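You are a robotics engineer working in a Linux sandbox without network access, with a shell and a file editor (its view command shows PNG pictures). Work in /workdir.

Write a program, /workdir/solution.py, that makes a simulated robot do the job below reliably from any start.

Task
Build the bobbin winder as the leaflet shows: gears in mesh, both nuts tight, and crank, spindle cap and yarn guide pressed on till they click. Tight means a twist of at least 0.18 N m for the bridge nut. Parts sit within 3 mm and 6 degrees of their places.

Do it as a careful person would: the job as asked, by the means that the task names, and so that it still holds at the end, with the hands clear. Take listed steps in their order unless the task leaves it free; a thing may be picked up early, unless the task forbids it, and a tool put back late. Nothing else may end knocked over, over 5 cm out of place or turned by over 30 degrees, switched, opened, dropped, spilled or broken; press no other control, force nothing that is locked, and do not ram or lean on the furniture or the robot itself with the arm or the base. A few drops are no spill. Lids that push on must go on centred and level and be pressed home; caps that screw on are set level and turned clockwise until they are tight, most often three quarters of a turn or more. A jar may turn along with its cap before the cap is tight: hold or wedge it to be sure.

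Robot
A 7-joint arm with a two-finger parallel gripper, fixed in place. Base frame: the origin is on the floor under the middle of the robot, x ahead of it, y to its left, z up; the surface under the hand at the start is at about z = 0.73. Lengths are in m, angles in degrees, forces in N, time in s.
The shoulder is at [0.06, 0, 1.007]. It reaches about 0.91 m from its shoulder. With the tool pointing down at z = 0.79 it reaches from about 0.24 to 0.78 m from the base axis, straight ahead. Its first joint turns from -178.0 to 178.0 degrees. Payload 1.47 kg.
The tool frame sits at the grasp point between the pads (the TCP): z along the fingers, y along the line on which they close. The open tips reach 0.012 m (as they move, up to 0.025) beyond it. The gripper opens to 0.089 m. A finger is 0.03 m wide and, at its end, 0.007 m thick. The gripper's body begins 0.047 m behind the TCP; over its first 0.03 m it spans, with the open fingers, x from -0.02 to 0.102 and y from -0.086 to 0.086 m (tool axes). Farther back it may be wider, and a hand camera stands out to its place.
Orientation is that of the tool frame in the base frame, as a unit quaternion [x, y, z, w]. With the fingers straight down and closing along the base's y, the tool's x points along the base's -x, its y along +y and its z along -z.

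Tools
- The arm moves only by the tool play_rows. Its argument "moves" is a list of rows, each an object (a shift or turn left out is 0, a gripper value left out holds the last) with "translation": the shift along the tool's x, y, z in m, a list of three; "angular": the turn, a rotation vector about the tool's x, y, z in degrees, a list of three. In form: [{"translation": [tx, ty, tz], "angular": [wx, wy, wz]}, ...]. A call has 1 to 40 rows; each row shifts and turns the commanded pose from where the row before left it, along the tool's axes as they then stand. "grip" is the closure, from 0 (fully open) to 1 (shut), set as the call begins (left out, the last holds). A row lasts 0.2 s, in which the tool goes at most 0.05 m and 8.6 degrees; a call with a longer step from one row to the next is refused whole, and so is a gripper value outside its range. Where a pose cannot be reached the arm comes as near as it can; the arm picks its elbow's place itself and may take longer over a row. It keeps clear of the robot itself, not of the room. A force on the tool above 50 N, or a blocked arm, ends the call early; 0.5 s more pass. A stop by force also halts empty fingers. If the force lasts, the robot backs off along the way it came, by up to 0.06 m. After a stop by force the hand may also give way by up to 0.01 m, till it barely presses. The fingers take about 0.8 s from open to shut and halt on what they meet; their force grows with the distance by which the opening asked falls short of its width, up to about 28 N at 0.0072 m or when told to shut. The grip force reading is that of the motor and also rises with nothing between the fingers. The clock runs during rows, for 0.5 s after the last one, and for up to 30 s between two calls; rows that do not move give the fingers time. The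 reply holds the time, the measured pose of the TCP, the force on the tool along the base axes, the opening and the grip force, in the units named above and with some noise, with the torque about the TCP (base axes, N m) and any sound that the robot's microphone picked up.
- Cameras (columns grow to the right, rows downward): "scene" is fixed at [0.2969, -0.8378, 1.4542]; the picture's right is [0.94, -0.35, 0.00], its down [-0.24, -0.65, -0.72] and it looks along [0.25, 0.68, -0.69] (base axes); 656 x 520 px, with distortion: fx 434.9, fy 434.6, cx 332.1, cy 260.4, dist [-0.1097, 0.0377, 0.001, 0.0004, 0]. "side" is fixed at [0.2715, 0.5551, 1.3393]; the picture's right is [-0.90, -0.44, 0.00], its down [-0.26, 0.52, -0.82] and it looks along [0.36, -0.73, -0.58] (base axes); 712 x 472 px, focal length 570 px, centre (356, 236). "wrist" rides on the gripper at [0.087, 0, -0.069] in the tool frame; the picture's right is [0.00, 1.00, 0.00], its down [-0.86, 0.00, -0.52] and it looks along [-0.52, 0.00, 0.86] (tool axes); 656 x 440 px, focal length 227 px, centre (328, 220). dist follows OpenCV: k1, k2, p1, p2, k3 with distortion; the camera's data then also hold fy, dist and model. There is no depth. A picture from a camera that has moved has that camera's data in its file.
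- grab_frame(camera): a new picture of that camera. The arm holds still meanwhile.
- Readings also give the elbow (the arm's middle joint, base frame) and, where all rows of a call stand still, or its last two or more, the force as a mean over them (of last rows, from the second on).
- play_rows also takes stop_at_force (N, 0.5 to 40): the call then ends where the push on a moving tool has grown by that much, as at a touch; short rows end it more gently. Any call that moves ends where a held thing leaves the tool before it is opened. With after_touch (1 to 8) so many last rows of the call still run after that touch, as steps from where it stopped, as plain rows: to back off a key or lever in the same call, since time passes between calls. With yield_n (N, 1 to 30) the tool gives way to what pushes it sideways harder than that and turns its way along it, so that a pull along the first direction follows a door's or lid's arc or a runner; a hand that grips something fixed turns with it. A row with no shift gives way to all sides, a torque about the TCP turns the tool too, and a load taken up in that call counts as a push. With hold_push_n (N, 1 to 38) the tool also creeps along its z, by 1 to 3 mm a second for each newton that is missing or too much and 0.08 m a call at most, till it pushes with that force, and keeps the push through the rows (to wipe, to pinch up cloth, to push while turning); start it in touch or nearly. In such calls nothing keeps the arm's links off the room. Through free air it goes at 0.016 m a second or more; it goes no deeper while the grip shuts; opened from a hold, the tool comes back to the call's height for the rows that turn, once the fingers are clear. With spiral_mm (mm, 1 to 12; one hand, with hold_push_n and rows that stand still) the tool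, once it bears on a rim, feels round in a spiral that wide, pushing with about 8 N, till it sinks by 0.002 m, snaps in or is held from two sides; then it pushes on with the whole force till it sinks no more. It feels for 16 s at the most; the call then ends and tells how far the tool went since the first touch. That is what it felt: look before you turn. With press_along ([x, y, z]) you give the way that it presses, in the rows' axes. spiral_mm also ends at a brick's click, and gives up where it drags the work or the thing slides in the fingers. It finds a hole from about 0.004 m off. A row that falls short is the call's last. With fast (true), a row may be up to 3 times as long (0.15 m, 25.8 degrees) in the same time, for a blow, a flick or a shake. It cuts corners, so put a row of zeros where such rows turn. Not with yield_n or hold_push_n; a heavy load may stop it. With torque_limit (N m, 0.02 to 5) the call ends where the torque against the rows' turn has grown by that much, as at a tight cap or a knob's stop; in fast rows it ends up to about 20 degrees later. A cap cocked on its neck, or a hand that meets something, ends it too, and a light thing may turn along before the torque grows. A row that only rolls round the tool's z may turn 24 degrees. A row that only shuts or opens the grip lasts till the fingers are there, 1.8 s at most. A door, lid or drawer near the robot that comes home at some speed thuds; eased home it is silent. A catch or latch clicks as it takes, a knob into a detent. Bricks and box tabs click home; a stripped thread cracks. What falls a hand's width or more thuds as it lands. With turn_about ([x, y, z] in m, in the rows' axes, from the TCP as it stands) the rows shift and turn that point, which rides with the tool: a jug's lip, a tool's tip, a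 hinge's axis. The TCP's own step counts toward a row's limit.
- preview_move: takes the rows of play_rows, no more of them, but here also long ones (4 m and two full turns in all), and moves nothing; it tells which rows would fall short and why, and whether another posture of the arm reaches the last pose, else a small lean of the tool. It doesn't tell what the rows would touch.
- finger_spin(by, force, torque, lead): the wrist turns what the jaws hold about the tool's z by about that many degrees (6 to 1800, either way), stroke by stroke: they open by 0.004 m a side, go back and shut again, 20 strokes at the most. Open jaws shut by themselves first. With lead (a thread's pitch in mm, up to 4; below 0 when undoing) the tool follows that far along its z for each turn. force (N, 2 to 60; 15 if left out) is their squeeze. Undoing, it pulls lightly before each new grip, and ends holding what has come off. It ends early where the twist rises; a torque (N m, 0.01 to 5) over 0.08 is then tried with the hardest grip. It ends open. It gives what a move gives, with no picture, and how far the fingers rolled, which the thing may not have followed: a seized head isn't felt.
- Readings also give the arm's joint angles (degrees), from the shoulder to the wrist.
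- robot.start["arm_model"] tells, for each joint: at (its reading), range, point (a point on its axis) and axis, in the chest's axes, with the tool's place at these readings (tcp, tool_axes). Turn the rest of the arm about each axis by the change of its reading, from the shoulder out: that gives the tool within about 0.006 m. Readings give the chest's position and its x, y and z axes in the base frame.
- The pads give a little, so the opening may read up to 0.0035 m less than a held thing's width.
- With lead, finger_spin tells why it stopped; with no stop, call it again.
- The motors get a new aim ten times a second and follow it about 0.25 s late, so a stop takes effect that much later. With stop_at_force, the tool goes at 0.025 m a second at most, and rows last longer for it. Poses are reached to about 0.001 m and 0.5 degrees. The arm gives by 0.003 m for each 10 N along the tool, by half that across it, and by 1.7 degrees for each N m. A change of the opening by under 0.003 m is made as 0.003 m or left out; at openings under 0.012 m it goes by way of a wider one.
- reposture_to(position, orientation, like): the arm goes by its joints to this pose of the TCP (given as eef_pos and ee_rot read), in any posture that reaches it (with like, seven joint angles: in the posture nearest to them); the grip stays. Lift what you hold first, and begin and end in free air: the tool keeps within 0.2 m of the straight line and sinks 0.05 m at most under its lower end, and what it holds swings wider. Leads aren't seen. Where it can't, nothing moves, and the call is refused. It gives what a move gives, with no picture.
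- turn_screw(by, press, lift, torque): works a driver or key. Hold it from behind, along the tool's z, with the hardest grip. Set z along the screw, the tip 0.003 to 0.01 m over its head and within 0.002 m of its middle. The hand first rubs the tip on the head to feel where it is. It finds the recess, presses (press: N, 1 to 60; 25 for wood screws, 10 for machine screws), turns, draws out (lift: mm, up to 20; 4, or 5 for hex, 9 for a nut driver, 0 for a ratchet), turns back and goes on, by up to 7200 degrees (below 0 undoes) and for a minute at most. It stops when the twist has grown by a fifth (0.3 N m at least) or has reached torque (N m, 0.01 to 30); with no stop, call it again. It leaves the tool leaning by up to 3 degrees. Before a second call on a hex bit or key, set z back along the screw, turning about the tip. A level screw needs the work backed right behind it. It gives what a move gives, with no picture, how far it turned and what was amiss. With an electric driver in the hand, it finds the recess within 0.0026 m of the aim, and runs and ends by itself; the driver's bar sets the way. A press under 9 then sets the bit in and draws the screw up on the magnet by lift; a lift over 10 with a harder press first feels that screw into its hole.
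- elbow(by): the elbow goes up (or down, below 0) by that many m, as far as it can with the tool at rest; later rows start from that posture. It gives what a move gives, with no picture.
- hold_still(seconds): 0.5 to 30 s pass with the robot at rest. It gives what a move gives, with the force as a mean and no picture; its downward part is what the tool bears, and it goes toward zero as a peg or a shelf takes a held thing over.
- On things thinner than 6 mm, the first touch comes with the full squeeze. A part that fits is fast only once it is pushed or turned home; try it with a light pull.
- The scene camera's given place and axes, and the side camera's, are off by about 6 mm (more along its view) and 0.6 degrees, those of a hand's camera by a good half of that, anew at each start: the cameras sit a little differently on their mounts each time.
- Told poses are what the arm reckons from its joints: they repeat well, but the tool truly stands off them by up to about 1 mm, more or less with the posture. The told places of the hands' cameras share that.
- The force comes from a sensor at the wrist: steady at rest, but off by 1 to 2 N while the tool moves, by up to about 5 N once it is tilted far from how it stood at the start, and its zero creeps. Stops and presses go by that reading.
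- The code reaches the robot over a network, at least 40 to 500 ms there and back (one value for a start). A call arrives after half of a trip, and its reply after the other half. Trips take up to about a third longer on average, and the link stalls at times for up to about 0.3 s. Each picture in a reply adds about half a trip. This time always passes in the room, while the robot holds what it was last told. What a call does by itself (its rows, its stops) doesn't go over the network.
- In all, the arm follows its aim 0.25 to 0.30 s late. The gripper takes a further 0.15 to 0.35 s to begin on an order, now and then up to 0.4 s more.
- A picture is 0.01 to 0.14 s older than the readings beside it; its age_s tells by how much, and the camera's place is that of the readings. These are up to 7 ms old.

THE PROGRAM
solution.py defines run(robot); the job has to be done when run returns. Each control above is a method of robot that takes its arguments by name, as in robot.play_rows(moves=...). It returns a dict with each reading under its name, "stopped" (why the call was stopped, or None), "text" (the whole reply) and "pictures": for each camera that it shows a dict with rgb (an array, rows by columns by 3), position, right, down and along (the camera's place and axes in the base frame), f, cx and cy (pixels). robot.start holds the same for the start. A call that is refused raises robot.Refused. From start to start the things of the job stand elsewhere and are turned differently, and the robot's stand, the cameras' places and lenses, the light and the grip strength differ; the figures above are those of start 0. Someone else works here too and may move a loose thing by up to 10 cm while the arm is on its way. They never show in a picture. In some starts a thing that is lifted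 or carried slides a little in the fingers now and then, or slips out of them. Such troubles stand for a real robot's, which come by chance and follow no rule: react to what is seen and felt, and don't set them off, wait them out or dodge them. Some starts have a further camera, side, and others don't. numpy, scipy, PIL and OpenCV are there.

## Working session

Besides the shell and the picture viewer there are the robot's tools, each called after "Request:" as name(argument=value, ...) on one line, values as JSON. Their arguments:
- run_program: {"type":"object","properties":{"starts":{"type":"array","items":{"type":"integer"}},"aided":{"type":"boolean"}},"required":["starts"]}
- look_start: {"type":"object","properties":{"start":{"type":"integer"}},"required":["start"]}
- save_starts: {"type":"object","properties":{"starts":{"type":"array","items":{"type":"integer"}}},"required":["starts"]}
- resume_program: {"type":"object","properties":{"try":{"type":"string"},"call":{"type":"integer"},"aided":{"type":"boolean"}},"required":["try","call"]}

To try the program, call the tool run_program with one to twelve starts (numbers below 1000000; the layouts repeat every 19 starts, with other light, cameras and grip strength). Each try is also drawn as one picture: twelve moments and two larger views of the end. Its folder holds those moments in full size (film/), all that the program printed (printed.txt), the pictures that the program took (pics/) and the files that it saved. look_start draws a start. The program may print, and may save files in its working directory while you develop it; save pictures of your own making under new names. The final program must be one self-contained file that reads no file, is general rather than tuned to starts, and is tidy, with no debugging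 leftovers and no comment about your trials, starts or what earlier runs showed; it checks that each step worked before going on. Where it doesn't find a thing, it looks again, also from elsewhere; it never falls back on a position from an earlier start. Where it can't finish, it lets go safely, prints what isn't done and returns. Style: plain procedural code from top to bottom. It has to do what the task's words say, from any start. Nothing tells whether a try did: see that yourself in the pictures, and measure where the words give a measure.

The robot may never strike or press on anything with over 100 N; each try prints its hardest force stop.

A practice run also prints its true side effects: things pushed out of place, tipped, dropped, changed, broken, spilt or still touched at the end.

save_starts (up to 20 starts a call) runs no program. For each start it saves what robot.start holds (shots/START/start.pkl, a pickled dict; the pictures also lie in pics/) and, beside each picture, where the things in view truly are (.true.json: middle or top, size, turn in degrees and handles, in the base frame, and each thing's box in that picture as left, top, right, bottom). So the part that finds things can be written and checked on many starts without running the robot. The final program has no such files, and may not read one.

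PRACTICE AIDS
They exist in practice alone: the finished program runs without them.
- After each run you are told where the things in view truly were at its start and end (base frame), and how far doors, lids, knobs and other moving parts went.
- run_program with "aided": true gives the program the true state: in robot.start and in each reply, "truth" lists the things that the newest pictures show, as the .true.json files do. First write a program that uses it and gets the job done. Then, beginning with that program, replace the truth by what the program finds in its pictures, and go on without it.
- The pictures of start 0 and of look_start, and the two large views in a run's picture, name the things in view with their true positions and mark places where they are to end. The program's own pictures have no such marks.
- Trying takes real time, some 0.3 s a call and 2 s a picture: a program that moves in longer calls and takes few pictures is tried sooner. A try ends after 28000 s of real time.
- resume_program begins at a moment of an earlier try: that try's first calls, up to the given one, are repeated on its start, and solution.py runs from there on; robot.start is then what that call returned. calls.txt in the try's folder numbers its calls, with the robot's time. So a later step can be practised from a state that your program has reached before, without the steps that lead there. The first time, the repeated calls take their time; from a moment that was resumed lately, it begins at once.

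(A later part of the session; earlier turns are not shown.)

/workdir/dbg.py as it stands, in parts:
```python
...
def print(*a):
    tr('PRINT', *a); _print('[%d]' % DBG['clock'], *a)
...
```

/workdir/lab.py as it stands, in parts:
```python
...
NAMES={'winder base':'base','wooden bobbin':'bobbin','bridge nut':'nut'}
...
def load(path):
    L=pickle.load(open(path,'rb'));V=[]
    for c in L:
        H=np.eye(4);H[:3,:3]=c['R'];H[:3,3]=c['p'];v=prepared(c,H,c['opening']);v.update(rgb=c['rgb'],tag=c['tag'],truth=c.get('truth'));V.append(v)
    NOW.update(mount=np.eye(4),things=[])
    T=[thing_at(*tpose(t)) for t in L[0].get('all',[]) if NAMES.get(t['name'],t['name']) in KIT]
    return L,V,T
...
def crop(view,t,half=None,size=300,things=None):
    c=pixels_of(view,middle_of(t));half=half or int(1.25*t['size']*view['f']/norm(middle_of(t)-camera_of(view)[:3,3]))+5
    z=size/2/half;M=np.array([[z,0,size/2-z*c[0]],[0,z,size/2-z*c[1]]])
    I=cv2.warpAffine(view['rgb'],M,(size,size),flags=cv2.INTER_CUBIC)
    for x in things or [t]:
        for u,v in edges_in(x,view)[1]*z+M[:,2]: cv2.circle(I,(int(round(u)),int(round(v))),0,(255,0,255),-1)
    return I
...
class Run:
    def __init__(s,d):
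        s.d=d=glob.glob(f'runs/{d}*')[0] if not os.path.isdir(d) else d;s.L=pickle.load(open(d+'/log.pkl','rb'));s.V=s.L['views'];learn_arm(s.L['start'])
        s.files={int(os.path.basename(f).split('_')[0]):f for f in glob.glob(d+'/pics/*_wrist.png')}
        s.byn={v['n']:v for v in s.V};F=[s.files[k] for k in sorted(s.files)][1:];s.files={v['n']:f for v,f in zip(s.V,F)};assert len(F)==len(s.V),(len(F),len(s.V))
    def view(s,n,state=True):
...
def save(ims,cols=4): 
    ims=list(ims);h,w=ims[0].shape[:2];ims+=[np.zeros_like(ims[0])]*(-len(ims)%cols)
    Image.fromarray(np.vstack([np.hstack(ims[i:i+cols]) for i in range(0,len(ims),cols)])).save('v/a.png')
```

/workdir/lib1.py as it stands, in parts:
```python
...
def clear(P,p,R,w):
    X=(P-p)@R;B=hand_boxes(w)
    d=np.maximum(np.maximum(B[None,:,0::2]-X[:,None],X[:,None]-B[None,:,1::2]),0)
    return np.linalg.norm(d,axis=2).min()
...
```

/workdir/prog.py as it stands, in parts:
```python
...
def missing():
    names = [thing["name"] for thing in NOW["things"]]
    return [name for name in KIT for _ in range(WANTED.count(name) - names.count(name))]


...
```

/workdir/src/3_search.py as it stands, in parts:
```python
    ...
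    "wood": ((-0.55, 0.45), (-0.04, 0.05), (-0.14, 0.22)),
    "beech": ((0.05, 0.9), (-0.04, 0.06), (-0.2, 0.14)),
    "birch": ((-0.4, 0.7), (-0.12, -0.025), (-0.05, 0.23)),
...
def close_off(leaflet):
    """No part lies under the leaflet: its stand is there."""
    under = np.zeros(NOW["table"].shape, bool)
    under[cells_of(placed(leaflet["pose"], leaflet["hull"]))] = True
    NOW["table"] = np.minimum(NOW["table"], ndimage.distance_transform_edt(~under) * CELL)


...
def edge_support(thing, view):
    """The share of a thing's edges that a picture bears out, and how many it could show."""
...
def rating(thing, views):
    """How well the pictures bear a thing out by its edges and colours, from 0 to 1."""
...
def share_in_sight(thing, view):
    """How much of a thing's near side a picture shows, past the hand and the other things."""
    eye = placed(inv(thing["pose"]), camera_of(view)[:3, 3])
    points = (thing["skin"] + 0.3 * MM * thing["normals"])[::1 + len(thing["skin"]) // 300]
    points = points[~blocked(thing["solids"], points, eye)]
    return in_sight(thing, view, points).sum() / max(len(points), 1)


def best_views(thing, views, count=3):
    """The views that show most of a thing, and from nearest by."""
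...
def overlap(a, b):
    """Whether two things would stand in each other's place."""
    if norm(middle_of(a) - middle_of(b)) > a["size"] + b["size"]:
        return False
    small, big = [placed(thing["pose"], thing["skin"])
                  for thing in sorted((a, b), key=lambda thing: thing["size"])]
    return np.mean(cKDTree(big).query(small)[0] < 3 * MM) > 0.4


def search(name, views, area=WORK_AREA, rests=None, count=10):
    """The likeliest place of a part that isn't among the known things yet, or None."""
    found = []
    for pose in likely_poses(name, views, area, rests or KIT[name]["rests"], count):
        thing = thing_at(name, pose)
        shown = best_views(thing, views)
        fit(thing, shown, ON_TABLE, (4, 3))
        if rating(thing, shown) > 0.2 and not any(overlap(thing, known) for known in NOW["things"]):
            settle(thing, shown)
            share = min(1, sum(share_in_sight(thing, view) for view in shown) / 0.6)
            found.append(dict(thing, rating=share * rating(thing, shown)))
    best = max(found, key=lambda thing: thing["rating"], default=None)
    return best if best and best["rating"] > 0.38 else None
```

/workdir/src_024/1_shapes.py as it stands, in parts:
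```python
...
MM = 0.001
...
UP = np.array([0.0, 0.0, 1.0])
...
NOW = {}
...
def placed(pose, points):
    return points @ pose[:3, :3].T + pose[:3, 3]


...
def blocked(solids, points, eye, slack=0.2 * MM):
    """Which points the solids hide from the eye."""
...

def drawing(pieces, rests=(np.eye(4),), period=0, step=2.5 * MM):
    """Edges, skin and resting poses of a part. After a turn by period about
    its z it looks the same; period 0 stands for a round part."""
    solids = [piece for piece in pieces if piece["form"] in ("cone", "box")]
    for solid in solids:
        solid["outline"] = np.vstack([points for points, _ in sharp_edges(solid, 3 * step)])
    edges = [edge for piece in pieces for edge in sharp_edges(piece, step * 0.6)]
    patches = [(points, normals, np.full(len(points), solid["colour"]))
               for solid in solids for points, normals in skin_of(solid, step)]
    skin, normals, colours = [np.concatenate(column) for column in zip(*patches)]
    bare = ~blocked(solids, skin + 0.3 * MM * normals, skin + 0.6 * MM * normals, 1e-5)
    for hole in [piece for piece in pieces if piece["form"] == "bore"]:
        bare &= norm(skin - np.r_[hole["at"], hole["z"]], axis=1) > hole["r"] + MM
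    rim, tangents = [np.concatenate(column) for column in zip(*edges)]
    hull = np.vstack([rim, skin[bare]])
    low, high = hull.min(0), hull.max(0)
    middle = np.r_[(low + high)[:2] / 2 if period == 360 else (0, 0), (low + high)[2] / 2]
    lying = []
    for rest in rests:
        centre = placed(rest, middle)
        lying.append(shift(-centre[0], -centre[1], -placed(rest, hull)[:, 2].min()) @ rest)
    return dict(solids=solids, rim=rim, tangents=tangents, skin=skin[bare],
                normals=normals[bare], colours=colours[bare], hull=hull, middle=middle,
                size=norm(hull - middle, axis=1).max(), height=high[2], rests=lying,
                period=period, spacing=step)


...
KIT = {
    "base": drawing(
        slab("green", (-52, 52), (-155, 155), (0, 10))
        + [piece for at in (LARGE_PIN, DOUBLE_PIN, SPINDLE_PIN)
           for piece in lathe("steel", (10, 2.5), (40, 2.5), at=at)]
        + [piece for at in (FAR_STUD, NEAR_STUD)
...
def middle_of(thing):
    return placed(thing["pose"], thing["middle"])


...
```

Request:
run_program(starts=[40,41,42,43,44,45,46,47,48,49,50,51], aided=true)

```text
start 40: the program ran to its end; ended at 63 s after 41 calls; force stops 0; side effects: none; picture: runs/025_start40/film.png
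truly, at the start (base frame, m): spindle gear middle [0.391, 0.195, 0.8], turned -68.0 degrees; double gear middle [0.559, 0.312, 0.748], turned -75.0 degrees; large gear middle [0.354, 0.096, 0.768], turned -8.0 degrees; spacer middle [0.554, 0.204, 0.749], turned 141.0 degrees; spacer middle [0.612, 0.23, 0.749], turned 20.0 degrees; bridge middle [0.697, -0.028, 0.735], turned 76.0 degrees; drive collar middle [0.813, -0.325, 0.736], turned 161.0 degrees; wooden bobbin middle [0.666, -0.469, 0.763], turned -177.0 degrees; tension disc middle [0.624, -0.208, 0.734], turned -99.0 degrees; tension weight middle [0.686, -0.317, 0.739], turned 117.0 degrees; bridge nut middle [0.576, -0.368, 0.736], turned 176.0 degrees; bridge nut middle [0.442, -0.216, 0.736], turned -64.0 degrees; crank middle [0.447, -0.013, 0.741], turned 112.0 degrees; spindle cap middle [0.503, -0.358, 0.739], turned -129.0 degrees; yarn guide middle [0.515, -0.195, 0.738], turned -8.0 degrees; winder base middle [0.563, 0.01, 0.766], turned -90.0 degrees
truly, at the end (base frame, m): spindle gear middle [0.391, 0.195, 0.8], turned -68.0 degrees; double gear middle [0.559, 0.312, 0.748], turned -75.0 degrees; large gear middle [0.354, 0.096, 0.768], turned -8.0 degrees; spacer middle [0.554, 0.204, 0.749], turned 141.0 degrees; spacer middle [0.612, 0.23, 0.749], turned 20.0 degrees; bridge middle [0.697, -0.028, 0.735], turned 76.0 degrees; drive collar middle [0.813, -0.325, 0.736], turned 161.0 degrees; wooden bobbin middle [0.666, -0.469, 0.763], turned -177.0 degrees; tension disc middle [0.624, -0.208, 0.734], turned -99.0 degrees; tension weight middle [0.686, -0.317, 0.739], turned 117.0 degrees; bridge nut middle [0.576, -0.368, 0.736], turned 176.0 degrees; bridge nut middle [0.442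, -0.216, 0.736], turned -64.0 degrees; crank middle [0.447, -0.013, 0.741], turned 112.0 degrees; spindle cap middle [0.503, -0.358, 0.739], turned -129.0 degrees; yarn guide middle [0.515, -0.195, 0.738], turned -8.0 degrees; winder base middle [0.563, 0.01, 0.766], turned -90.0 degrees
[61] Not done: double gear, spindle gear, large gear, spacer, spacer, bridge, nut, nut, crank, drive collar, bobbin, spindle cap, tension disc, yarn guide, tension weight.

start 41: the program ran to its end; ended at 50 s after 41 calls; force stops 0; side effects: none; picture: runs/025_start41/film.png
truly, at the start (base frame, m): spindle gear middle [0.419, 0.386, 0.8], turned -87.0 degrees; double gear middle [0.398, 0.084, 0.748], turned -57.0 degrees; large gear middle [0.454, 0.272, 0.768], turned -50.0 degrees; spacer middle [0.696, 0.346, 0.749], turned -131.0 degrees; spacer middle [0.72, 0.076, 0.749], turned 114.0 degrees; bridge middle [0.657, 0.044, 0.735], turned -86.0 degrees; drive collar middle [0.702, -0.115, 0.736], turned -67.0 degrees; wooden bobbin middle [0.637, -0.295, 0.763], turned 4.0 degrees; tension disc middle [0.745, -0.27, 0.734], turned 41.0 degrees; tension weight middle [0.502, -0.287, 0.739], turned 125.0 degrees; bridge nut middle [0.437, -0.221, 0.736], turned -150.0 degrees; bridge nut middle [0.522, -0.23, 0.736], turned -154.0 degrees; crank middle [0.381, -0.049, 0.741], turned -110.0 degrees; spindle cap middle [0.612, -0.238, 0.739], turned 135.0 degrees; yarn guide middle [0.863, -0.305, 0.738], turned -106.0 degrees; locking pin middle [0.496, 0.503, 0.758], turned -90.0 degrees
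truly, at the end (base frame, m): spindle gear middle [0.419, 0.386, 0.8], turned -87.0 degrees; double gear middle [0.398, 0.084, 0.748], turned -57.0 degrees; large gear middle [0.454, 0.272, 0.768], turned -50.0 degrees; spacer middle [0.696, 0.346, 0.749], turned -131.0 degrees; spacer middle [0.72, 0.076, 0.749], turned 114.0 degrees; bridge middle [0.657, 0.044, 0.735], turned -86.0 degrees; drive collar middle [0.702, -0.115, 0.736], turned -67.0 degrees; wooden bobbin middle [0.637, -0.295, 0.763], turned 4.0 degrees; tension disc middle [0.745, -0.27, 0.734], turned 41.0 degrees; tension weight middle [0.502, -0.287, 0.739], turned 125.0 degrees; bridge nut middle [0.437, -0.221, 0.736], turned -150.0 degrees; bridge nut middle [0.522, -0.23, 0.736], turned -154.0 degrees; crank middle [0.381, -0.049, 0.741], turned -110.0 degrees; spindle cap middle [0.612, -0.238, 0.739], turned 135.0 degrees; yarn guide middle [0.863, -0.305, 0.738], turned -106.0 degrees; winder base middle [0.563, 0.01, 0.766], turned -90.0 degrees
[49] Not done: double gear, spindle gear, large gear, spacer, spacer, bridge, nut, nut, crank, drive collar, bobbin, spindle cap, tension disc, yarn guide, tension weight.

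start 42: the program ran to its end; ended at 62 s after 41 calls; force stops 0; side effects: none; picture: runs/025_start42/film.png
truly, at the start (base frame, m): spindle gear middle [0.515, 0.126, 0.8], turned 55.0 degrees; double gear middle [0.663, 0.055, 0.748], turned 24.0 degrees; large gear middle [0.338, 0.094, 0.768], turned 24.0 degrees; spacer middle [0.772, 0.056, 0.749], turned -17.0 degrees; spacer middle [0.683, 0.247, 0.749], turned -13.0 degrees; bridge middle [0.732, -0.139, 0.735], turned -97.0 degrees; drive collar middle [0.419, -0.548, 0.736], turned -107.0 degrees; wooden bobbin middle [0.635, -0.577, 0.763], turned -110.0 degrees; tension disc middle [0.773, -0.438, 0.734], turned 133.0 degrees; tension weight middle [0.35, -0.522, 0.739], turned 52.0 degrees; bridge nut middle [0.414, -0.125, 0.736], turned -134.0 degrees; bridge nut middle [0.589, -0.679, 0.736], turned 161.0 degrees; crank middle [0.531, -0.417, 0.741], turned 22.0 degrees; spindle cap middle [0.317, -0.339, 0.739], turned 150.0 degrees; yarn guide middle [0.71, -0.326, 0.738], turned 50.0 degrees; winder base middle [0.563, -0.19, 0.766], turned -90.0 degrees
truly, at the end (base frame, m): spindle gear middle [0.515, 0.126, 0.8], turned 55.0 degrees; double gear middle [0.663, 0.055, 0.748], turned 24.0 degrees; large gear middle [0.338, 0.094, 0.768], turned 24.0 degrees; spacer middle [0.772, 0.056, 0.749], turned -17.0 degrees; spacer middle [0.683, 0.247, 0.749], turned -13.0 degrees; bridge middle [0.732, -0.139, 0.735], turned -97.0 degrees; drive collar middle [0.419, -0.548, 0.736], turned -107.0 degrees; wooden bobbin middle [0.635, -0.577, 0.763], turned -110.0 degrees; tension disc middle [0.773, -0.438, 0.734], turned 133.0 degrees; tension weight middle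 [0.35, -0.522, 0.739], turned 52.0 degrees; bridge nut middle [0.414, -0.125, 0.736], turned -134.0 degrees; bridge nut middle [0.589, -0.679, 0.736], turned 161.0 degrees; crank middle [0.531, -0.417, 0.741], turned 22.0 degrees; spindle cap middle [0.317, -0.339, 0.739], turned 150.0 degrees; yarn guide middle [0.71, -0.326, 0.738], turned 50.0 degrees; winder base middle [0.563, -0.19, 0.766], turned -90.0 degrees
[61] Not done: double gear, spindle gear, large gear, spacer, spacer, bridge, nut, nut, crank, drive collar, bobbin, spindle cap, tension disc, yarn guide, tension weight.

start 43: the program ran to its end; ended at 56 s after 41 calls; force stops 0; side effects: none; picture: runs/025_start43/film.png
truly, at the start (base frame, m): spindle gear middle [0.468, 0.402, 0.8], turned -175.0 degrees; double gear middle [0.689, 0.347, 0.748], turned -155.0 degrees; large gear middle [0.427, 0.156, 0.768], turned -108.0 degrees; spacer middle [0.719, 0.19, 0.749], turned -50.0 degrees; spacer middle [0.714, 0.473, 0.749], turned -90.0 degrees; bridge middle [0.683, 0.037, 0.735], turned 87.0 degrees; drive collar middle [0.461, 0.035, 0.736], turned 7.0 degrees; wooden bobbin middle [0.632, -0.162, 0.763], turned -7.0 degrees; tension disc middle [0.518, -0.094, 0.734], turned -63.0 degrees; tension weight middle [0.47, -0.159, 0.739], turned -156.0 degrees; bridge nut middle [0.531, -0.247, 0.736], turned -28.0 degrees; bridge nut middle [0.7, -0.209, 0.736], turned 25.0 degrees; crank middle [0.733, -0.286, 0.741], turned -145.0 degrees; spindle cap middle [0.419, -0.117, 0.739], turned -35.0 degrees; yarn guide middle [0.387, -0.06, 0.738], turned -95.0 degrees
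truly, at the end (base frame, m): spindle gear middle [0.468, 0.402, 0.8], turned -175.0 degrees; double gear middle [0.689, 0.347, 0.748], turned -155.0 degrees; large gear middle [0.427, 0.156, 0.768], turned -108.0 degrees; spacer middle [0.719, 0.19, 0.749], turned -50.0 degrees; spacer middle [0.714, 0.473, 0.749], turned -90.0 degrees; bridge middle [0.683, 0.037, 0.735], turned 87.0 degrees; drive collar middle [0.461, 0.035, 0.736], turned 7.0 degrees; wooden bobbin middle [0.632, -0.162, 0.763], turned -7.0 degrees; tension disc middle [0.518, -0.094, 0.734], turned -63.0 degrees; tension weight middle [0.47, -0.159, 0.739], turned -156.0 degrees; bridge nut middle [0.531, -0.247, 0.736], turned -28.0 degrees; bridge nut middle [0.7, -0.209, 0.736], turned 25.0 degrees; crank middle [0.733, -0.286, 0.741], turned -145.0 degrees; spindle cap middle [0.419, -0.117, 0.739], turned -35.0 degrees; yarn guide middle [0.387, -0.06, 0.738], turned -95.0 degrees; winder base middle [0.563, 0.11, 0.766], turned -90.0 degrees
[54] Not done: double gear, spindle gear, large gear, spacer, spacer, bridge, nut, nut, crank, drive collar, bobbin, spindle cap, tension disc, yarn guide, tension weight.

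start 44: the program ran to its end; ended at 65 s after 42 calls; force stops 0; side effects: none; picture: runs/025_start44/film.png
truly, at the start (base frame, m): spindle gear middle [0.472, 0.347, 0.8], turned -23.0 degrees; double gear middle [0.707, 0.549, 0.748], turned -97.0 degrees; large gear middle [0.424, 0.154, 0.768], turned -79.0 degrees; spacer middle [0.562, 0.455, 0.749], turned -145.0 degrees; spacer middle [0.632, 0.401, 0.749], turned -156.0 degrees; bridge middle [0.69, 0.091, 0.735], turned -72.0 degrees; drive collar middle [0.629, -0.343, 0.736], turned -95.0 degrees; wooden bobbin middle [0.561, -0.135, 0.763], turned 37.0 degrees; tension disc middle [0.549, -0.275, 0.734], turned -83.0 degrees; tension weight middle [0.625, -0.141, 0.739], turned -59.0 degrees; bridge nut middle [0.699, -0.357, 0.736], turned 75.0 degrees; bridge nut middle [0.394, -0.166, 0.736], turned -174.0 degrees; crank middle [0.466, -0.136, 0.741], turned 89.0 degrees; spindle cap middle [0.663, -0.279, 0.739], turned -135.0 degrees; yarn guide middle [0.742, -0.117, 0.738], turned -19.0 degrees; winder base middle [0.563, 0.11, 0.766], turned -90.0 degrees
truly, at the end (base frame, m): double gear middle [0.707, 0.549, 0.748], turned -97.0 degrees; large gear middle [0.424, 0.154, 0.768], turned -79.0 degrees; spacer middle [0.562, 0.455, 0.749], turned -145.0 degrees; spacer middle [0.632, 0.401, 0.749], turned -156.0 degrees; bridge middle [0.69, 0.091, 0.735], turned -72.0 degrees; drive collar middle [0.629, -0.343, 0.736], turned -95.0 degrees; wooden bobbin middle [0.561, -0.135, 0.763], turned 37.0 degrees; tension disc middle [0.549, -0.275, 0.734], turned -83.0 degrees; tension weight middle [0.625, -0.141, 0.739], turned -59.0 degrees; bridge nut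 middle [0.699, -0.357, 0.736], turned 75.0 degrees; bridge nut middle [0.394, -0.166, 0.736], turned -174.0 degrees; crank middle [0.466, -0.136, 0.741], turned 89.0 degrees; spindle cap middle [0.663, -0.279, 0.739], turned -135.0 degrees; yarn guide middle [0.742, -0.117, 0.738], turned -19.0 degrees; winder base middle [0.563, 0.11, 0.766], turned -90.0 degrees; bobbin winder leaflet middle [0.877, 0.11, 0.863], turned -90.0 degrees
truly, parts that move: light switch rocker turns from -7 (shut) to 7 (open) degrees: 7 at the start, 7 to 7 on the way, 7 at the end
[63] Not done: double gear, spindle gear, large gear, spacer, spacer, bridge, nut, nut, crank, drive collar, bobbin, spindle cap, tension disc, yarn guide, tension weight.

start 45: the program ran to its end; ended at 59 s after 41 calls; force stops 0; side effects: none; picture: runs/025_start45/film.png
truly, at the start (base frame, m): spindle gear middle [0.787, 0.47, 0.8], turned 137.0 degrees; double gear middle [0.64, 0.337, 0.748], turned 9.0 degrees; large gear middle [0.431, 0.323, 0.768], turned -98.0 degrees; spacer middle [0.561, 0.401, 0.749], turned -4.0 degrees; spacer middle [0.705, 0.24, 0.749], turned -167.0 degrees; bridge middle [0.673, 0.046, 0.735], turned -87.0 degrees; drive collar middle [0.636, -0.178, 0.736], turned 50.0 degrees; wooden bobbin middle [0.645, -0.3, 0.763], turned -23.0 degrees; tension disc middle [0.413, -0.174, 0.734], turned -2.0 degrees; tension weight middle [0.718, -0.41, 0.739], turned 152.0 degrees; bridge nut middle [0.724, -0.115, 0.736], turned -68.0 degrees; bridge nut middle [0.523, -0.316, 0.736], turned 23.0 degrees; crank middle [0.539, -0.147, 0.741], turned -30.0 degrees; spindle cap middle [0.416, -0.027, 0.739], turned 96.0 degrees; yarn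 guide middle [0.592, -0.235, 0.738], turned -73.0 degrees; winder base middle [0.563, 0.06, 0.766], turned -90.0 degrees
truly, at the end (base frame, m): spindle gear middle [0.787, 0.47, 0.8], turned 137.0 degrees; double gear middle [0.64, 0.337, 0.748], turned 9.0 degrees; large gear middle [0.431, 0.323, 0.768], turned -98.0 degrees; spacer middle [0.561, 0.401, 0.749], turned -4.0 degrees; spacer middle [0.705, 0.24, 0.749], turned -167.0 degrees; bridge middle [0.673, 0.046, 0.735], turned -87.0 degrees; drive collar middle [0.636, -0.178, 0.736], turned 50.0 degrees; wooden bobbin middle [0.645, -0.3, 0.763], turned -23.0 degrees; tension disc middle [0.413, -0.174, 0.734], turned -2.0 degrees; tension weight middle [0.718, -0.41, 0.739], turned 152.0 degrees; bridge nut middle [0.724, -0.115, 0.736], turned -68.0 degrees; bridge nut middle [0.523, -0.316, 0.736], turned 23.0 degrees; crank middle [0.539, -0.147, 0.741], turned -30.0 degrees; spindle cap middle [0.416, -0.027, 0.739], turned 96.0 degrees; yarn guide middle [0.592, -0.235, 0.738], turned -73.0 degrees; winder base middle [0.563, 0.06, 0.766], turned -90.0 degrees
[57] Not done: double gear, spindle gear, large gear, spacer, spacer, bridge, nut, nut, crank, drive collar, bobbin, spindle cap, tension disc, yarn guide, tension weight.

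start 46: the program ran to its end; ended at 69 s after 41 calls; force stops 0; side effects: none; picture: runs/025_start46/film.png
truly, at the start (base frame, m): spindle gear middle [0.474, 0.406, 0.8], turned 82.0 degrees; double gear middle [0.362, 0.128, 0.748], turned -32.0 degrees; large gear middle [0.593, 0.293, 0.768], turned -85.0 degrees; spacer middle [0.701, 0.271, 0.749], turned -157.0 degrees; spacer middle [0.676, 0.432, 0.749], turned -76.0 degrees; bridge middle [0.7, 0.045, 0.735], turned -98.0 degrees; drive collar middle [0.463, -0.359, 0.736], turned 3.0 degrees; wooden bobbin middle [0.405, 0.01, 0.763], turned 5.0 degrees; tension disc middle [0.751, -0.342, 0.734], turned -97.0 degrees; tension weight middle [0.382, -0.439, 0.739], turned 13.0 degrees; bridge nut middle [0.713, -0.242, 0.736], turned 107.0 degrees; bridge nut middle [0.337, -0.381, 0.736], turned -68.0 degrees; crank middle [0.683, -0.442, 0.741], turned 34.0 degrees; spindle cap middle [0.615, -0.464, 0.739], turned -49.0 degrees; yarn guide middle [0.591, -0.315, 0.738], turned -101.0 degrees
truly, at the end (base frame, m): spindle gear middle [0.474, 0.406, 0.8], turned 82.0 degrees; double gear middle [0.362, 0.128, 0.748], turned -32.0 degrees; large gear middle [0.593, 0.293, 0.768], turned -85.0 degrees; spacer middle [0.701, 0.271, 0.749], turned -157.0 degrees; spacer middle [0.676, 0.432, 0.749], turned -76.0 degrees; bridge middle [0.7, 0.045, 0.735], turned -98.0 degrees; drive collar middle [0.463, -0.359, 0.736], turned 3.0 degrees; wooden bobbin middle [0.405, 0.01, 0.763], turned 5.0 degrees; tension disc middle [0.751, -0.342, 0.734], turned -97.0 degrees; tension weight middle [0.382, -0.439, 0.739], turned 13.0 degrees; bridge nut middle [0.713,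 -0.242, 0.736], turned 107.0 degrees; bridge nut middle [0.337, -0.381, 0.736], turned -68.0 degrees; crank middle [0.683, -0.442, 0.741], turned 34.0 degrees; spindle cap middle [0.615, -0.464, 0.739], turned -49.0 degrees; yarn guide middle [0.591, -0.315, 0.738], turned -101.0 degrees; winder base middle [0.563, 0.01, 0.766], turned -90.0 degrees
[67] Not done: double gear, spindle gear, large gear, spacer, spacer, bridge, nut, nut, crank, drive collar, bobbin, spindle cap, tension disc, yarn guide, tension weight.

start 47: the program ran to its end; ended at 59 s after 41 calls; force stops 0; side effects: none; picture: runs/025_start47/film.png
truly, at the start (base frame, m): spindle gear middle [0.831, 0.373, 0.8], turned -68.0 degrees; double gear middle [0.383, 0.086, 0.748], turned 54.0 degrees; large gear middle [0.646, 0.367, 0.769], turned -178.0 degrees; spacer middle [0.526, 0.229, 0.749], turned -59.0 degrees; spacer middle [0.442, 0.364, 0.749], turned 157.0 degrees; bridge middle [0.673, -0.001, 0.735], turned 82.0 degrees; drive collar middle [0.439, -0.029, 0.736], turned -106.0 degrees; wooden bobbin middle [0.407, -0.169, 0.763], turned 33.0 degrees; tension disc middle [0.708, -0.292, 0.734], turned -6.0 degrees; tension weight middle [0.556, -0.366, 0.739], turned -60.0 degrees; bridge nut middle [0.477, -0.088, 0.736], turned 94.0 degrees; bridge nut middle [0.513, -0.423, 0.736], turned -135.0 degrees; crank middle [0.689, -0.357, 0.741], turned -169.0 degrees; spindle cap middle [0.546, -0.221, 0.739], turned 136.0 degrees; yarn guide middle [0.537, -0.311, 0.738], turned -108.0 degrees
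truly, at the end (base frame, m): spindle gear middle [0.831, 0.373, 0.8], turned -68.0 degrees; double gear middle [0.383, 0.086, 0.748], turned 54.0 degrees; large gear middle [0.646, 0.367, 0.769], turned -178.0 degrees; spacer middle [0.526, 0.229, 0.749], turned -59.0 degrees; spacer middle [0.442, 0.364, 0.749], turned 157.0 degrees; bridge middle [0.673, -0.001, 0.735], turned 82.0 degrees; drive collar middle [0.439, -0.029, 0.736], turned -106.0 degrees; wooden bobbin middle [0.407, -0.169, 0.763], turned 33.0 degrees; tension disc middle [0.708, -0.292, 0.734], turned -6.0 degrees; tension weight middle [0.556, -0.366, 0.739], turned -60.0 degrees; bridge nut middle [0.477, -0.088, 0.736], turned 94.0 degrees; bridge nut middle [0.513, -0.423, 0.736], turned -135.0 degrees; crank middle [0.689, -0.357, 0.741], turned -169.0 degrees; spindle cap middle [0.546, -0.221, 0.739], turned 136.0 degrees; yarn guide middle [0.537, -0.311, 0.738], turned -108.0 degrees; winder base middle [0.563, 0.01, 0.766], turned -90.0 degrees
[57] Not done: double gear, spindle gear, large gear, spacer, spacer, bridge, nut, nut, crank, drive collar, bobbin, spindle cap, tension disc, yarn guide, tension weight.

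start 48: the program ran to its end; ended at 50 s after 41 calls; force stops 0; side effects: none; picture: runs/025_start48/film.png
truly, at the start (base frame, m): spindle gear middle [0.521, 0.355, 0.8], turned 51.0 degrees; double gear middle [0.64, 0.394, 0.748], turned 167.0 degrees; large gear middle [0.496, 0.188, 0.768], turned 179.0 degrees; spacer middle [0.668, 0.254, 0.749], turned -87.0 degrees; spacer middle [0.69, -0.08, 0.749], turned -18.0 degrees; bridge middle [0.765, 0.003, 0.735], turned -94.0 degrees; drive collar middle [0.477, -0.154, 0.736], turned -64.0 degrees; wooden bobbin middle [0.749, -0.339, 0.763], turned -106.0 degrees; tension disc middle [0.404, -0.346, 0.734], turned -46.0 degrees; tension weight middle [0.426, -0.399, 0.739], turned 3.0 degrees; bridge nut middle [0.558, -0.38, 0.736], turned 46.0 degrees; bridge nut middle [0.531, -0.213, 0.736], turned -2.0 degrees; crank middle [0.608, -0.475, 0.741], turned -10.0 degrees; spindle cap middle [0.645, -0.286, 0.739], turned 137.0 degrees; yarn guide middle [0.58, -0.312, 0.738], turned 156.0 degrees
truly, at the end (base frame, m): spindle gear middle [0.521, 0.355, 0.8], turned 51.0 degrees; double gear middle [0.64, 0.394, 0.748], turned 167.0 degrees; large gear middle [0.496, 0.188, 0.768], turned 179.0 degrees; spacer middle [0.668, 0.254, 0.749], turned -87.0 degrees; spacer middle [0.69, -0.08, 0.749], turned -18.0 degrees; bridge middle [0.765, 0.003, 0.735], turned -94.0 degrees; drive collar middle [0.477, -0.154, 0.736], turned -64.0 degrees; wooden bobbin middle [0.749, -0.339, 0.763], turned -106.0 degrees; tension disc middle [0.404, -0.346, 0.734], turned -46.0 degrees; tension weight middle [0.426, -0.399, 0.739], turned 3.0 degrees; bridge nut middle [0.558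, -0.38, 0.736], turned 46.0 degrees; bridge nut middle [0.531, -0.213, 0.736], turned -2.0 degrees; crank middle [0.608, -0.475, 0.741], turned -10.0 degrees; spindle cap middle [0.645, -0.286, 0.739], turned 137.0 degrees; yarn guide middle [0.58, -0.312, 0.738], turned 156.0 degrees; winder base middle [0.613, -0.04, 0.766], turned -90.0 degrees
[48] Not done: double gear, spindle gear, large gear, spacer, spacer, bridge, nut, nut, crank, drive collar, bobbin, spindle cap, tension disc, yarn guide, tension weight.

start 49: the program ran to its end; ended at 52 s after 42 calls; force stops 0; side effects: none; picture: runs/025_start49/film.png
truly, at the start (base frame, m): spindle gear middle [0.568, 0.455, 0.8], turned -154.0 degrees; double gear middle [0.387, 0.224, 0.748], turned -62.0 degrees; large gear middle [0.761, 0.424, 0.768], turned 87.0 degrees; spacer middle [0.631, 0.402, 0.749], turned 120.0 degrees; spacer middle [0.669, 0.492, 0.749], turned 85.0 degrees; bridge middle [0.668, 0.141, 0.735], turned -96.0 degrees; drive collar middle [0.675, -0.034, 0.736], turned -130.0 degrees; wooden bobbin middle [0.532, -0.101, 0.763], turned -59.0 degrees; tension disc middle [0.671, -0.301, 0.734], turned -25.0 degrees; tension weight middle [0.527, -0.404, 0.739], turned 154.0 degrees; bridge nut middle [0.421, -0.085, 0.736], turned 108.0 degrees; bridge nut middle [0.483, -0.169, 0.736], turned -9.0 degrees; crank middle [0.428, 0.096, 0.741], turned 74.0 degrees; spindle cap middle [0.828, -0.217, 0.739], turned -104.0 degrees; yarn guide middle [0.685, -0.196, 0.738], turned -155.0 degrees; winder base middle [0.563, 0.11, 0.766], turned -90.0 degrees
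truly, at the end (base frame, m): spindle gear middle [0.568, 0.455, 0.8], turned -154.0 degrees; double gear middle [0.387, 0.224, 0.748], turned -62.0 degrees; large gear middle [0.761, 0.424, 0.768], turned 87.0 degrees; spacer middle [0.631, 0.402, 0.749], turned 120.0 degrees; spacer middle [0.669, 0.492, 0.749], turned 85.0 degrees; bridge middle [0.668, 0.141, 0.735], turned -96.0 degrees; drive collar middle [0.675, -0.034, 0.736], turned -130.0 degrees; wooden bobbin middle [0.532, -0.101, 0.763], turned -59.0 degrees; tension disc middle [0.671, -0.301, 0.734], turned -25.0 degrees; tension weight middle [0.527, -0.404, 0.739], turned 154.0 degrees; bridge nut middle [0.421, -0.085, 0.736], turned 108.0 degrees; bridge nut middle [0.483, -0.169, 0.736], turned -9.0 degrees; crank middle [0.428, 0.096, 0.741], turned 74.0 degrees; spindle cap middle [0.828, -0.217, 0.739], turned -104.0 degrees; yarn guide middle [0.685, -0.196, 0.738], turned -155.0 degrees; winder base middle [0.563, 0.11, 0.766], turned -90.0 degrees
truly, parts that move: light switch rocker turns from -7 (shut) to 7 (open) degrees: 7 at the start, 7 to 7 on the way, 7 at the end
[51] Not done: double gear, spindle gear, large gear, spacer, spacer, bridge, nut, nut, crank, drive collar, bobbin, spindle cap, tension disc, yarn guide, tension weight.

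start 50: the program ran to its end; ended at 59 s after 41 calls; force stops 0; side effects: none; picture: runs/025_start50/film.png
truly, at the start (base frame, m): spindle gear middle [0.639, 0.303, 0.8], turned 89.0 degrees; double gear middle [0.711, 0.135, 0.748], turned 149.0 degrees; large gear middle [0.756, 0.317, 0.768], turned 123.0 degrees; spacer middle [0.606, 0.387, 0.749], turned 125.0 degrees; spacer middle [0.476, 0.285, 0.749], turned 59.0 degrees; bridge middle [0.743, -0.146, 0.735], turned -75.0 degrees; drive collar middle [0.593, -0.321, 0.736], turned -5.0 degrees; wooden bobbin middle [0.818, -0.356, 0.763], turned 121.0 degrees; tension disc middle [0.537, -0.343, 0.734], turned -143.0 degrees; tension weight middle [0.439, -0.354, 0.739], turned 113.0 degrees; bridge nut middle [0.528, -0.255, 0.736], turned 84.0 degrees; bridge nut middle [0.5, -0.154, 0.736], turned 85.0 degrees; crank middle [0.559, -0.53, 0.741], turned -86.0 degrees; spindle cap middle [0.589, -0.417, 0.739], turned 157.0 degrees; yarn guide middle [0.682, -0.351, 0.738], turned -133.0 degrees; winder base middle [0.613, -0.09, 0.766], turned -90.0 degrees
truly, at the end (base frame, m): spindle gear middle [0.639, 0.303, 0.8], turned 89.0 degrees; double gear middle [0.711, 0.135, 0.748], turned 149.0 degrees; large gear middle [0.756, 0.317, 0.768], turned 123.0 degrees; spacer middle [0.606, 0.387, 0.749], turned 125.0 degrees; spacer middle [0.476, 0.285, 0.749], turned 59.0 degrees; bridge middle [0.743, -0.146, 0.735], turned -75.0 degrees; drive collar middle [0.593, -0.321, 0.736], turned -5.0 degrees; wooden bobbin middle [0.818, -0.356, 0.763], turned 121.0 degrees; tension disc middle [0.537, -0.343, 0.734], turned -143.0 degrees; tension weight middle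 [0.439, -0.354, 0.739], turned 113.0 degrees; bridge nut middle [0.528, -0.255, 0.736], turned 84.0 degrees; bridge nut middle [0.5, -0.154, 0.736], turned 85.0 degrees; crank middle [0.559, -0.53, 0.741], turned -86.0 degrees; spindle cap middle [0.589, -0.417, 0.739], turned 157.0 degrees; yarn guide middle [0.682, -0.351, 0.738], turned -133.0 degrees; winder base middle [0.613, -0.09, 0.766], turned -90.0 degrees
[58] Not done: double gear, spindle gear, large gear, spacer, spacer, bridge, nut, nut, crank, drive collar, bobbin, spindle cap, tension disc, yarn guide, tension weight.

start 51: the program ran to its end; ended at 65 s after 41 calls; force stops 0; side effects: none; picture: runs/025_start51/film.png
truly, at the start (base frame, m): spindle gear middle [0.741, 0.21, 0.8], turned -12.0 degrees; double gear middle [0.615, 0.243, 0.748], turned 46.0 degrees; large gear middle [0.371, 0.106, 0.768], turned -147.0 degrees; spacer middle [0.6, 0.397, 0.749], turned -13.0 degrees; spacer middle [0.651, 0.381, 0.749], turned -144.0 degrees; bridge middle [0.669, 0.048, 0.735], turned -90.0 degrees; drive collar middle [0.457, 0.008, 0.736], turned 14.0 degrees; wooden bobbin middle [0.618, -0.228, 0.763], turned -20.0 degrees; tension disc middle [0.822, -0.305, 0.734], turned 128.0 degrees; tension weight middle [0.372, -0.325, 0.739], turned 98.0 degrees; bridge nut middle [0.591, -0.444, 0.736], turned -108.0 degrees; bridge nut middle [0.551, -0.293, 0.736], turned 81.0 degrees; crank middle [0.54, -0.374, 0.741], turned 164.0 degrees; spindle cap middle [0.399, -0.218, 0.739], turned 104.0 degrees; yarn guide middle [0.381, -0.02, 0.738], turned 167.0 degrees; winder base middle [0.563, 0.01, 0.766], turned -90.0 degrees
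truly, at the end (base frame, m): spindle gear middle [0.741, 0.21, 0.8], turned -12.0 degrees; double gear middle [0.615, 0.243, 0.748], turned 46.0 degrees; large gear middle [0.371, 0.106, 0.768], turned -147.0 degrees; spacer middle [0.6, 0.397, 0.749], turned -13.0 degrees; spacer middle [0.651, 0.381, 0.749], turned -144.0 degrees; bridge middle [0.669, 0.048, 0.735], turned -90.0 degrees; drive collar middle [0.457, 0.008, 0.736], turned 14.0 degrees; wooden bobbin middle [0.618, -0.228, 0.763], turned -20.0 degrees; tension disc middle [0.822, -0.305, 0.734], turned 128.0 degrees; tension weight middle [0.372, -0.325, 0.739], turned 98.0 degrees; bridge nut middle [0.591, -0.444, 0.736], turned -108.0 degrees; bridge nut middle [0.551, -0.293, 0.736], turned 81.0 degrees; crank middle [0.54, -0.374, 0.741], turned 164.0 degrees; spindle cap middle [0.399, -0.218, 0.739], turned 104.0 degrees; yarn guide middle [0.381, -0.02, 0.738], turned 167.0 degrees; winder base middle [0.563, 0.01, 0.766], turned -90.0 degrees
[63] Not done: double gear, spindle gear, large gear, spacer, spacer, bridge, nut, nut, crank, drive collar, bobbin, spindle cap, tension disc, yarn guide, tension weight.
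```

```bash
cd /workdir && python - <<'EOF'
p='src/3_search.py';s=open(p).read()
s=s.replace('"beech": ((0.05, 0.9), (-0.04, 0.06), (-0.2, 0.14)),','"beech": ((-0.2, 0.9), (-0.05, 0.06), (-0.2, 0.16)),')
old=s[s.index('    small, big = [placed(thing["pose"], thing["skin"])'):s.index('def search(')]
new='''    small, big = sorted((a, b), key=lambda thing: thing["size"])
    skin = placed(inv(big["pose"]) @ small["pose"], small["skin"])
    return np.mean(inside_of(big["solids"], skin)
                   | (cKDTree(big["skin"]).query(skin)[0] < 3 * MM)) > 0.4


'''
s=s.replace(old,new)
open(p,'w').write(s)
p='src/1_shapes.py';s=open(p).read()
s=s.replace('''def drawing(pieces''','''def inside_of(solids, points):
    return blocked(solids, points, points + 0.3 * MM * UP, 1e-5)


def drawing(pieces''')
open(p,'w').write(s)
EOF
cat > t12.py <<'EOF'
# offline search regression: python t12.py k n [names]
from lab import *
runs=sorted(d for p in('019_','024_','025_') for d in glob.glob('runs/'+p+'*') if os.path.exists(d+'/log.pkl'))
k,n=int(sys.argv[1]),int(sys.argv[2]);only=sys.argv[3].split(',') if len(sys.argv)>3 else None
_r=rating;CAND=[]
_settle=settle
def settle(t,v,*a,**kw):
    _settle(t,v,*a,**kw);S=[edge_support(t,x) for x in v];CAND.append((t,_r(t,v),np.average([s[0] for s in S],weights=[s[1]+1e-9 for s in S]) if S else 0))
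out=[]
for d in runs[k::n]:
    R=Run(d);ns=sorted(R.byn);V=[R.view(x) for x in ns[:13]];R.view(ns[13])
    NOW['things']=[t for t in NOW['things'] if t['name'] in('base','leaflet')];NOW['table']=R.L['table']
    T=[t for v in V for t in v['truth']];line_=[]
    for name in missing():
        if only and name not in only+['leaflet']: continue
        CAND.clear();t=search(name,V,rests=KIT[name]['rests'][:2 if name=='crank' else 1])
        if name=='leaflet':
            if t: NOW['things'].append(t);close_off(t)
            line_.append('leaflet %.2f'%t['rating'] if t else 'NO LEAFLET');continue
        err=lambda t:min([norm(middle_of(t)-x['centre']) for x in T if NAMES.get(x['name'],x['name'])==name]+[9])
        for c,r,s in CAND: out.append((d[5:],name,err(c),r,s,t is not None and c['pose'] is t['pose']))
        if t: NOW['things'].append(t)
        if not t or err(t)>.005: line_.append('%s %s'%(name,t and '%.2f/%.0fmm'%(t['rating'],err(t)*1e3)))
    print(d[5:],line_,flush=True)
pickle.dump(out,open('v/cand%d.pkl'%k,'wb'))
EOF
cat > t13.py <<'EOF'
import pickle,numpy as np
C=pickle.load(open('v/cand0.pkl','rb'))+pickle.load(open('v/cand1.pkl','rb'))
for n in dict.fromkeys(c[1] for c in C):
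    T=[c for c in C if c[1]==n and c[2]<.005 and c[5]];F=[c for c in C if c[1]==n and c[2]>.02]
    f=lambda L,k,rev:np.round(sorted([c[k] for c in L],reverse=rev)[:3],2).tolist()
    print('%-15s'%n,len(T),'true rating',f(T,3,0),'support',f(T,4,0),'| false',len(F),f(F,3,1),f(F,4,1))
EOF
export OMP_NUM_THREADS=1 OPENBLAS_NUM_THREADS=1; (python t12.py 0 2 > v/o0.txt 2>&1 & python t12.py 1 2 > v/o1.txt 2>&1; wait); cat v/o0.txt v/o1.txt | sort; python t13.py
```

```text
019_start19 []
019_start20 []
019_start21 []
019_start22 []
019_start23 []
019_start24 []
024_start25 []
024_start27 []
024_start28 []
024_start29 []
024_start30 []
024_start32 []
024_start34 []
024_start35 []
024_start36 []
025_start40 ['leaflet 0.79']
025_start41 ['leaflet 0.79']
025_start42 ['leaflet 0.75']
025_start43 ['leaflet 0.74']
025_start44 ['leaflet 0.74']
025_start45 ['leaflet 0.73']
025_start46 ['leaflet 0.74']
025_start47 ['leaflet 0.71']
025_start48 ['leaflet 0.77']
025_start49 ['leaflet 0.75']
025_start50 ['leaflet 0.76']
025_start51 ['leaflet 0.81']
```

```bash
cd /workdir && sed -i 's/^out=\[\]$/import lab;lab.settle=settle;out=[]/' t12.py && export OMP_NUM_THREADS=1 OPENBLAS_NUM_THREADS=1; time (python t12.py 0 2 > v/o0.txt 2>&1 & python t12.py 1 2 > v/o1.txt 2>&1; wait); cat v/o0.txt v/o1.txt | grep -v "\[\]\|\['leaflet 0...'\]"; python t13.py
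```

```text
bridge          27 true rating [0.74, 0.8, 0.81] support [0.71, 0.72, 0.72] | false 208 [0.82, 0.82, 0.8] [0.73, 0.73, 0.72]
large gear      27 true rating [0.58, 0.59, 0.59] support [0.35, 0.35, 0.36] | false 0 [] []
double gear     27 true rating [0.53, 0.56, 0.57] support [0.32, 0.38, 0.39] | false 36 [0.5, 0.43, 0.41] [0.28, 0.28, 0.26]
spindle gear    27 true rating [0.5, 0.51, 0.51] support [0.38, 0.39, 0.42] | false 1 [0.25] [0.09]
crank           27 true rating [0.53, 0.54, 0.54] support [0.35, 0.37, 0.37] | false 97 [0.61, 0.61, 0.6] [0.59, 0.47, 0.47]
yarn guide      27 true rating [0.57, 0.61, 0.68] support [0.39, 0.47, 0.48] | false 138 [0.69, 0.62, 0.62] [0.49, 0.48, 0.47]
bobbin          27 true rating [0.71, 0.72, 0.72] support [0.6, 0.6, 0.66] | false 47 [0.4, 0.35, 0.34] [0.36, 0.36, 0.35]
spacer          54 true rating [0.61, 0.62, 0.66] support [0.62, 0.67, 0.68] | false 272 [0.47, 0.47, 0.44] [0.45, 0.45, 0.41]
drive collar    27 true rating [0.75, 0.75, 0.76] support [0.6, 0.63, 0.64] | false 8 [0.36, 0.34, 0.34] [0.33, 0.3, 0.29]
tension disc    27 true rating [0.65, 0.67, 0.71] support [0.56, 0.59, 0.62] | false 137 [0.59, 0.58, 0.57] [0.46, 0.46, 0.46]
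nut             54 true rating [0.58, 0.61, 0.63] support [0.53, 0.56, 0.58] | false 180 [0.59, 0.59, 0.57] [0.54, 0.54, 0.53]
tension weight  27 true rating [0.65, 0.65, 0.65] support [0.53, 0.54, 0.54] | false 47 [0.52, 0.47, 0.46] [0.33, 0.31, 0.3]
spindle cap     27 true rating [0.68, 0.7, 0.7] support [0.53, 0.53, 0.54] | false 0 [] []
real	6m17.576s
user	12m4.610s
sys	0m2.520s
```

```bash
cd /workdir && cat > t13.py <<'EOF'
import pickle,numpy as np
C=pickle.load(open('v/cand0.pkl','rb'))+pickle.load(open('v/cand1.pkl','rb'))
for n in dict.fromkeys(c[1] for c in C):
    M=[]
    for r in dict.fromkeys(c[0] for c in C):
        T=[c[3] for c in C if c[0]==r and c[1]==n and c[2]<.005 and c[5]];F=[c for c in C if c[0]==r and c[1]==n and c[2]>.005]
        if T and F: f=max(F,key=lambda c:c[3]);M.append((round(float(min(T)-f[3]),2),r[-2:],round(float(min(T)),2),int(f[2]*1e3)))
    print('%-15s'%n,sorted(M)[:5])
EOF
python t13.py
```

```text
bridge          [(0.04, '40', 0.8, 21), (0.06, '45', 0.82, 20), (0.07, '29', 0.88, 21), (0.08, '28', 0.83, 20), (0.08, '34', 0.88, 21)]
large gear      []
double gear     [(0.12, '46', 0.62, 576), (0.15, '50', 0.57, 527), (0.21, '19', 0.56, 522), (0.22, '42', 0.63, 676), (0.25, '23', 0.59, 568)]
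spindle gear    [(0.26, '20', 0.51, 611)]
crank           [(-0.01, '30', 0.6, 738), (0.04, '25', 0.66, 954), (0.11, '24', 0.58, 1102), (0.15, '49', 0.6, 743), (0.18, '43', 0.61, 1125)]
yarn guide      [(0.03, '36', 0.57, 1032), (0.06, '32', 0.68, 858), (0.07, '35', 0.68, 805), (0.09, '51', 0.7, 871), (0.11, '19', 0.7, 11)]
bobbin          [(0.33, '50', 0.72, 1104), (0.37, '35', 0.71, 1255), (0.41, '23', 0.72, 1341), (0.41, '42', 0.73, 1343), (0.44, '28', 0.79, 1017)]
spacer          [(0.23, '49', 0.61, 154), (0.27, '50', 0.69, 77), (0.28, '19', 0.72, 468), (0.29, '36', 0.72, 241), (0.29, '44', 0.66, 220)]
drive collar    [(0.42, '34', 0.78, 1029), (0.47, '30', 0.81, 788), (0.48, '44', 0.83, 1078), (0.48, '49', 0.81, 782), (0.49, '25', 0.83, 1083)]
tension disc    [(0.13, '36', 0.67, 731), (0.16, '46', 0.74, 617), (0.16, '51', 0.72, 1054), (0.17, '27', 0.75, 618), (0.18, '22', 0.71, 1021)]
nut             [(0.09, '42', 0.63, 948), (0.13, '48', 0.68, 448), (0.14, '22', 0.66, 999), (0.14, '44', 0.67, 1013), (0.16, '23', 0.58, 737)]
tension weight  [(0.23, '24', 0.69, 965), (0.24, '25', 0.67, 958), (0.24, '45', 0.76, 1179), (0.26, '30', 0.67, 1203), (0.26, '49', 0.72, 1209)]
spindle cap     []
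```

```bash
cd /workdir && cat > t9.py <<'EOF'
from lab import *
ims=[]
for run,name in (('024_start30','crank'),('024_start25','crank'),('024_start36','yarn guide'),('024_start32','yarn guide'),('025_start42','nut'),('025_start46','double gear')):
    R=Run(run);ns=sorted(R.byn);V=[R.view(x) for x in ns[:13]];R.view(ns[13])
    NOW['things']=[t for t in NOW['things'] if t['name'] in('base','leaflet')];NOW['table']=R.L['table']
    T=[t for v in V for t in v['truth'] if NAMES.get(t['name'],t['name'])==name]
    for _ in range(3):
        t=search(name,V,rests=KIT[name]['rests'][:2 if name=='crank' else 1]);sh=best_views(t,V);NOW['things'].append(t)
        e=min(norm(middle_of(t)-x['centre']) for x in T)
        print(run,name,round(t['rating'],2),round(e,3),middle_of(t)-middle_of(NOW['base']),len(sh),[round(share_in_sight(t,v),2) for v in sh],[round(float(rating(t,[v])),2) for v in sh])
        if e>.01: ims+=[crop(v,t,size=250) for v in (sh*2)[:2]];break
save(ims,6)
EOF
python t9.py
```

```text
024_start30 crank 0.6 0.001 [-0.135  -0.0146 -0.0247] 3 [np.float64(1.0), np.float64(1.0), np.float64(1.0)] [0.55, 0.61, 0.62]
024_start30 crank 0.41 0.738 [ 0.0709  0.6952 -0.0247] 1 [np.float64(0.4)] [0.61]
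024_start25 crank 0.66 0.001 [-0.0968 -0.2468 -0.0247] 3 [np.float64(1.0), np.float64(1.0), np.float64(1.0)] [0.64, 0.66, 0.67]
024_start25 crank 0.44 0.953 [ 0.0676  0.6926 -0.0247] 1 [np.float64(0.4)] [0.65]
024_start36 yarn guide 0.57 0.001 [ 0.0134 -0.2848 -0.0273] 3 [np.float64(1.0), np.float64(1.0), np.float64(1.0)] [0.53, 0.54, 0.64]
024_start36 yarn guide 0.55 1.032 [ 0.2237  0.7264 -0.0273] 1 [np.float64(0.94)] [0.55]
024_start32 yarn guide 0.68 0.001 [-0.1826 -0.031  -0.0273] 3 [np.float64(1.0), np.float64(1.0), np.float64(1.0)] [0.66, 0.65, 0.72]
024_start32 yarn guide 0.61 0.858 [ 0.2233  0.7256 -0.0273] 1 [np.float64(0.8)] [0.61]
025_start42 nut 0.77 0.001 [-0.1496  0.0649 -0.0297] 3 [np.float64(1.0), np.float64(1.0), np.float64(1.0)] [0.83, 0.74, 0.73]
025_start42 nut 0.73 0.304 [ 0.2098 -0.2468 -0.0297] 3 [np.float64(1.0), np.float64(1.0), np.float64(1.0)] [0.79, 0.68, 0.73]
025_start46 double gear 0.62 0.001 [-0.2016  0.1174 -0.0172] 3 [np.float64(1.0), np.float64(1.0), np.float64(0.8)] [0.69, 0.6, 0.57]
025_start46 double gear 0.4 0.45 [ 0.2382  0.2134 -0.0172] 3 [np.float64(1.0), np.float64(1.0), np.float64(1.0)] [0.42, 0.42, 0.35]
```

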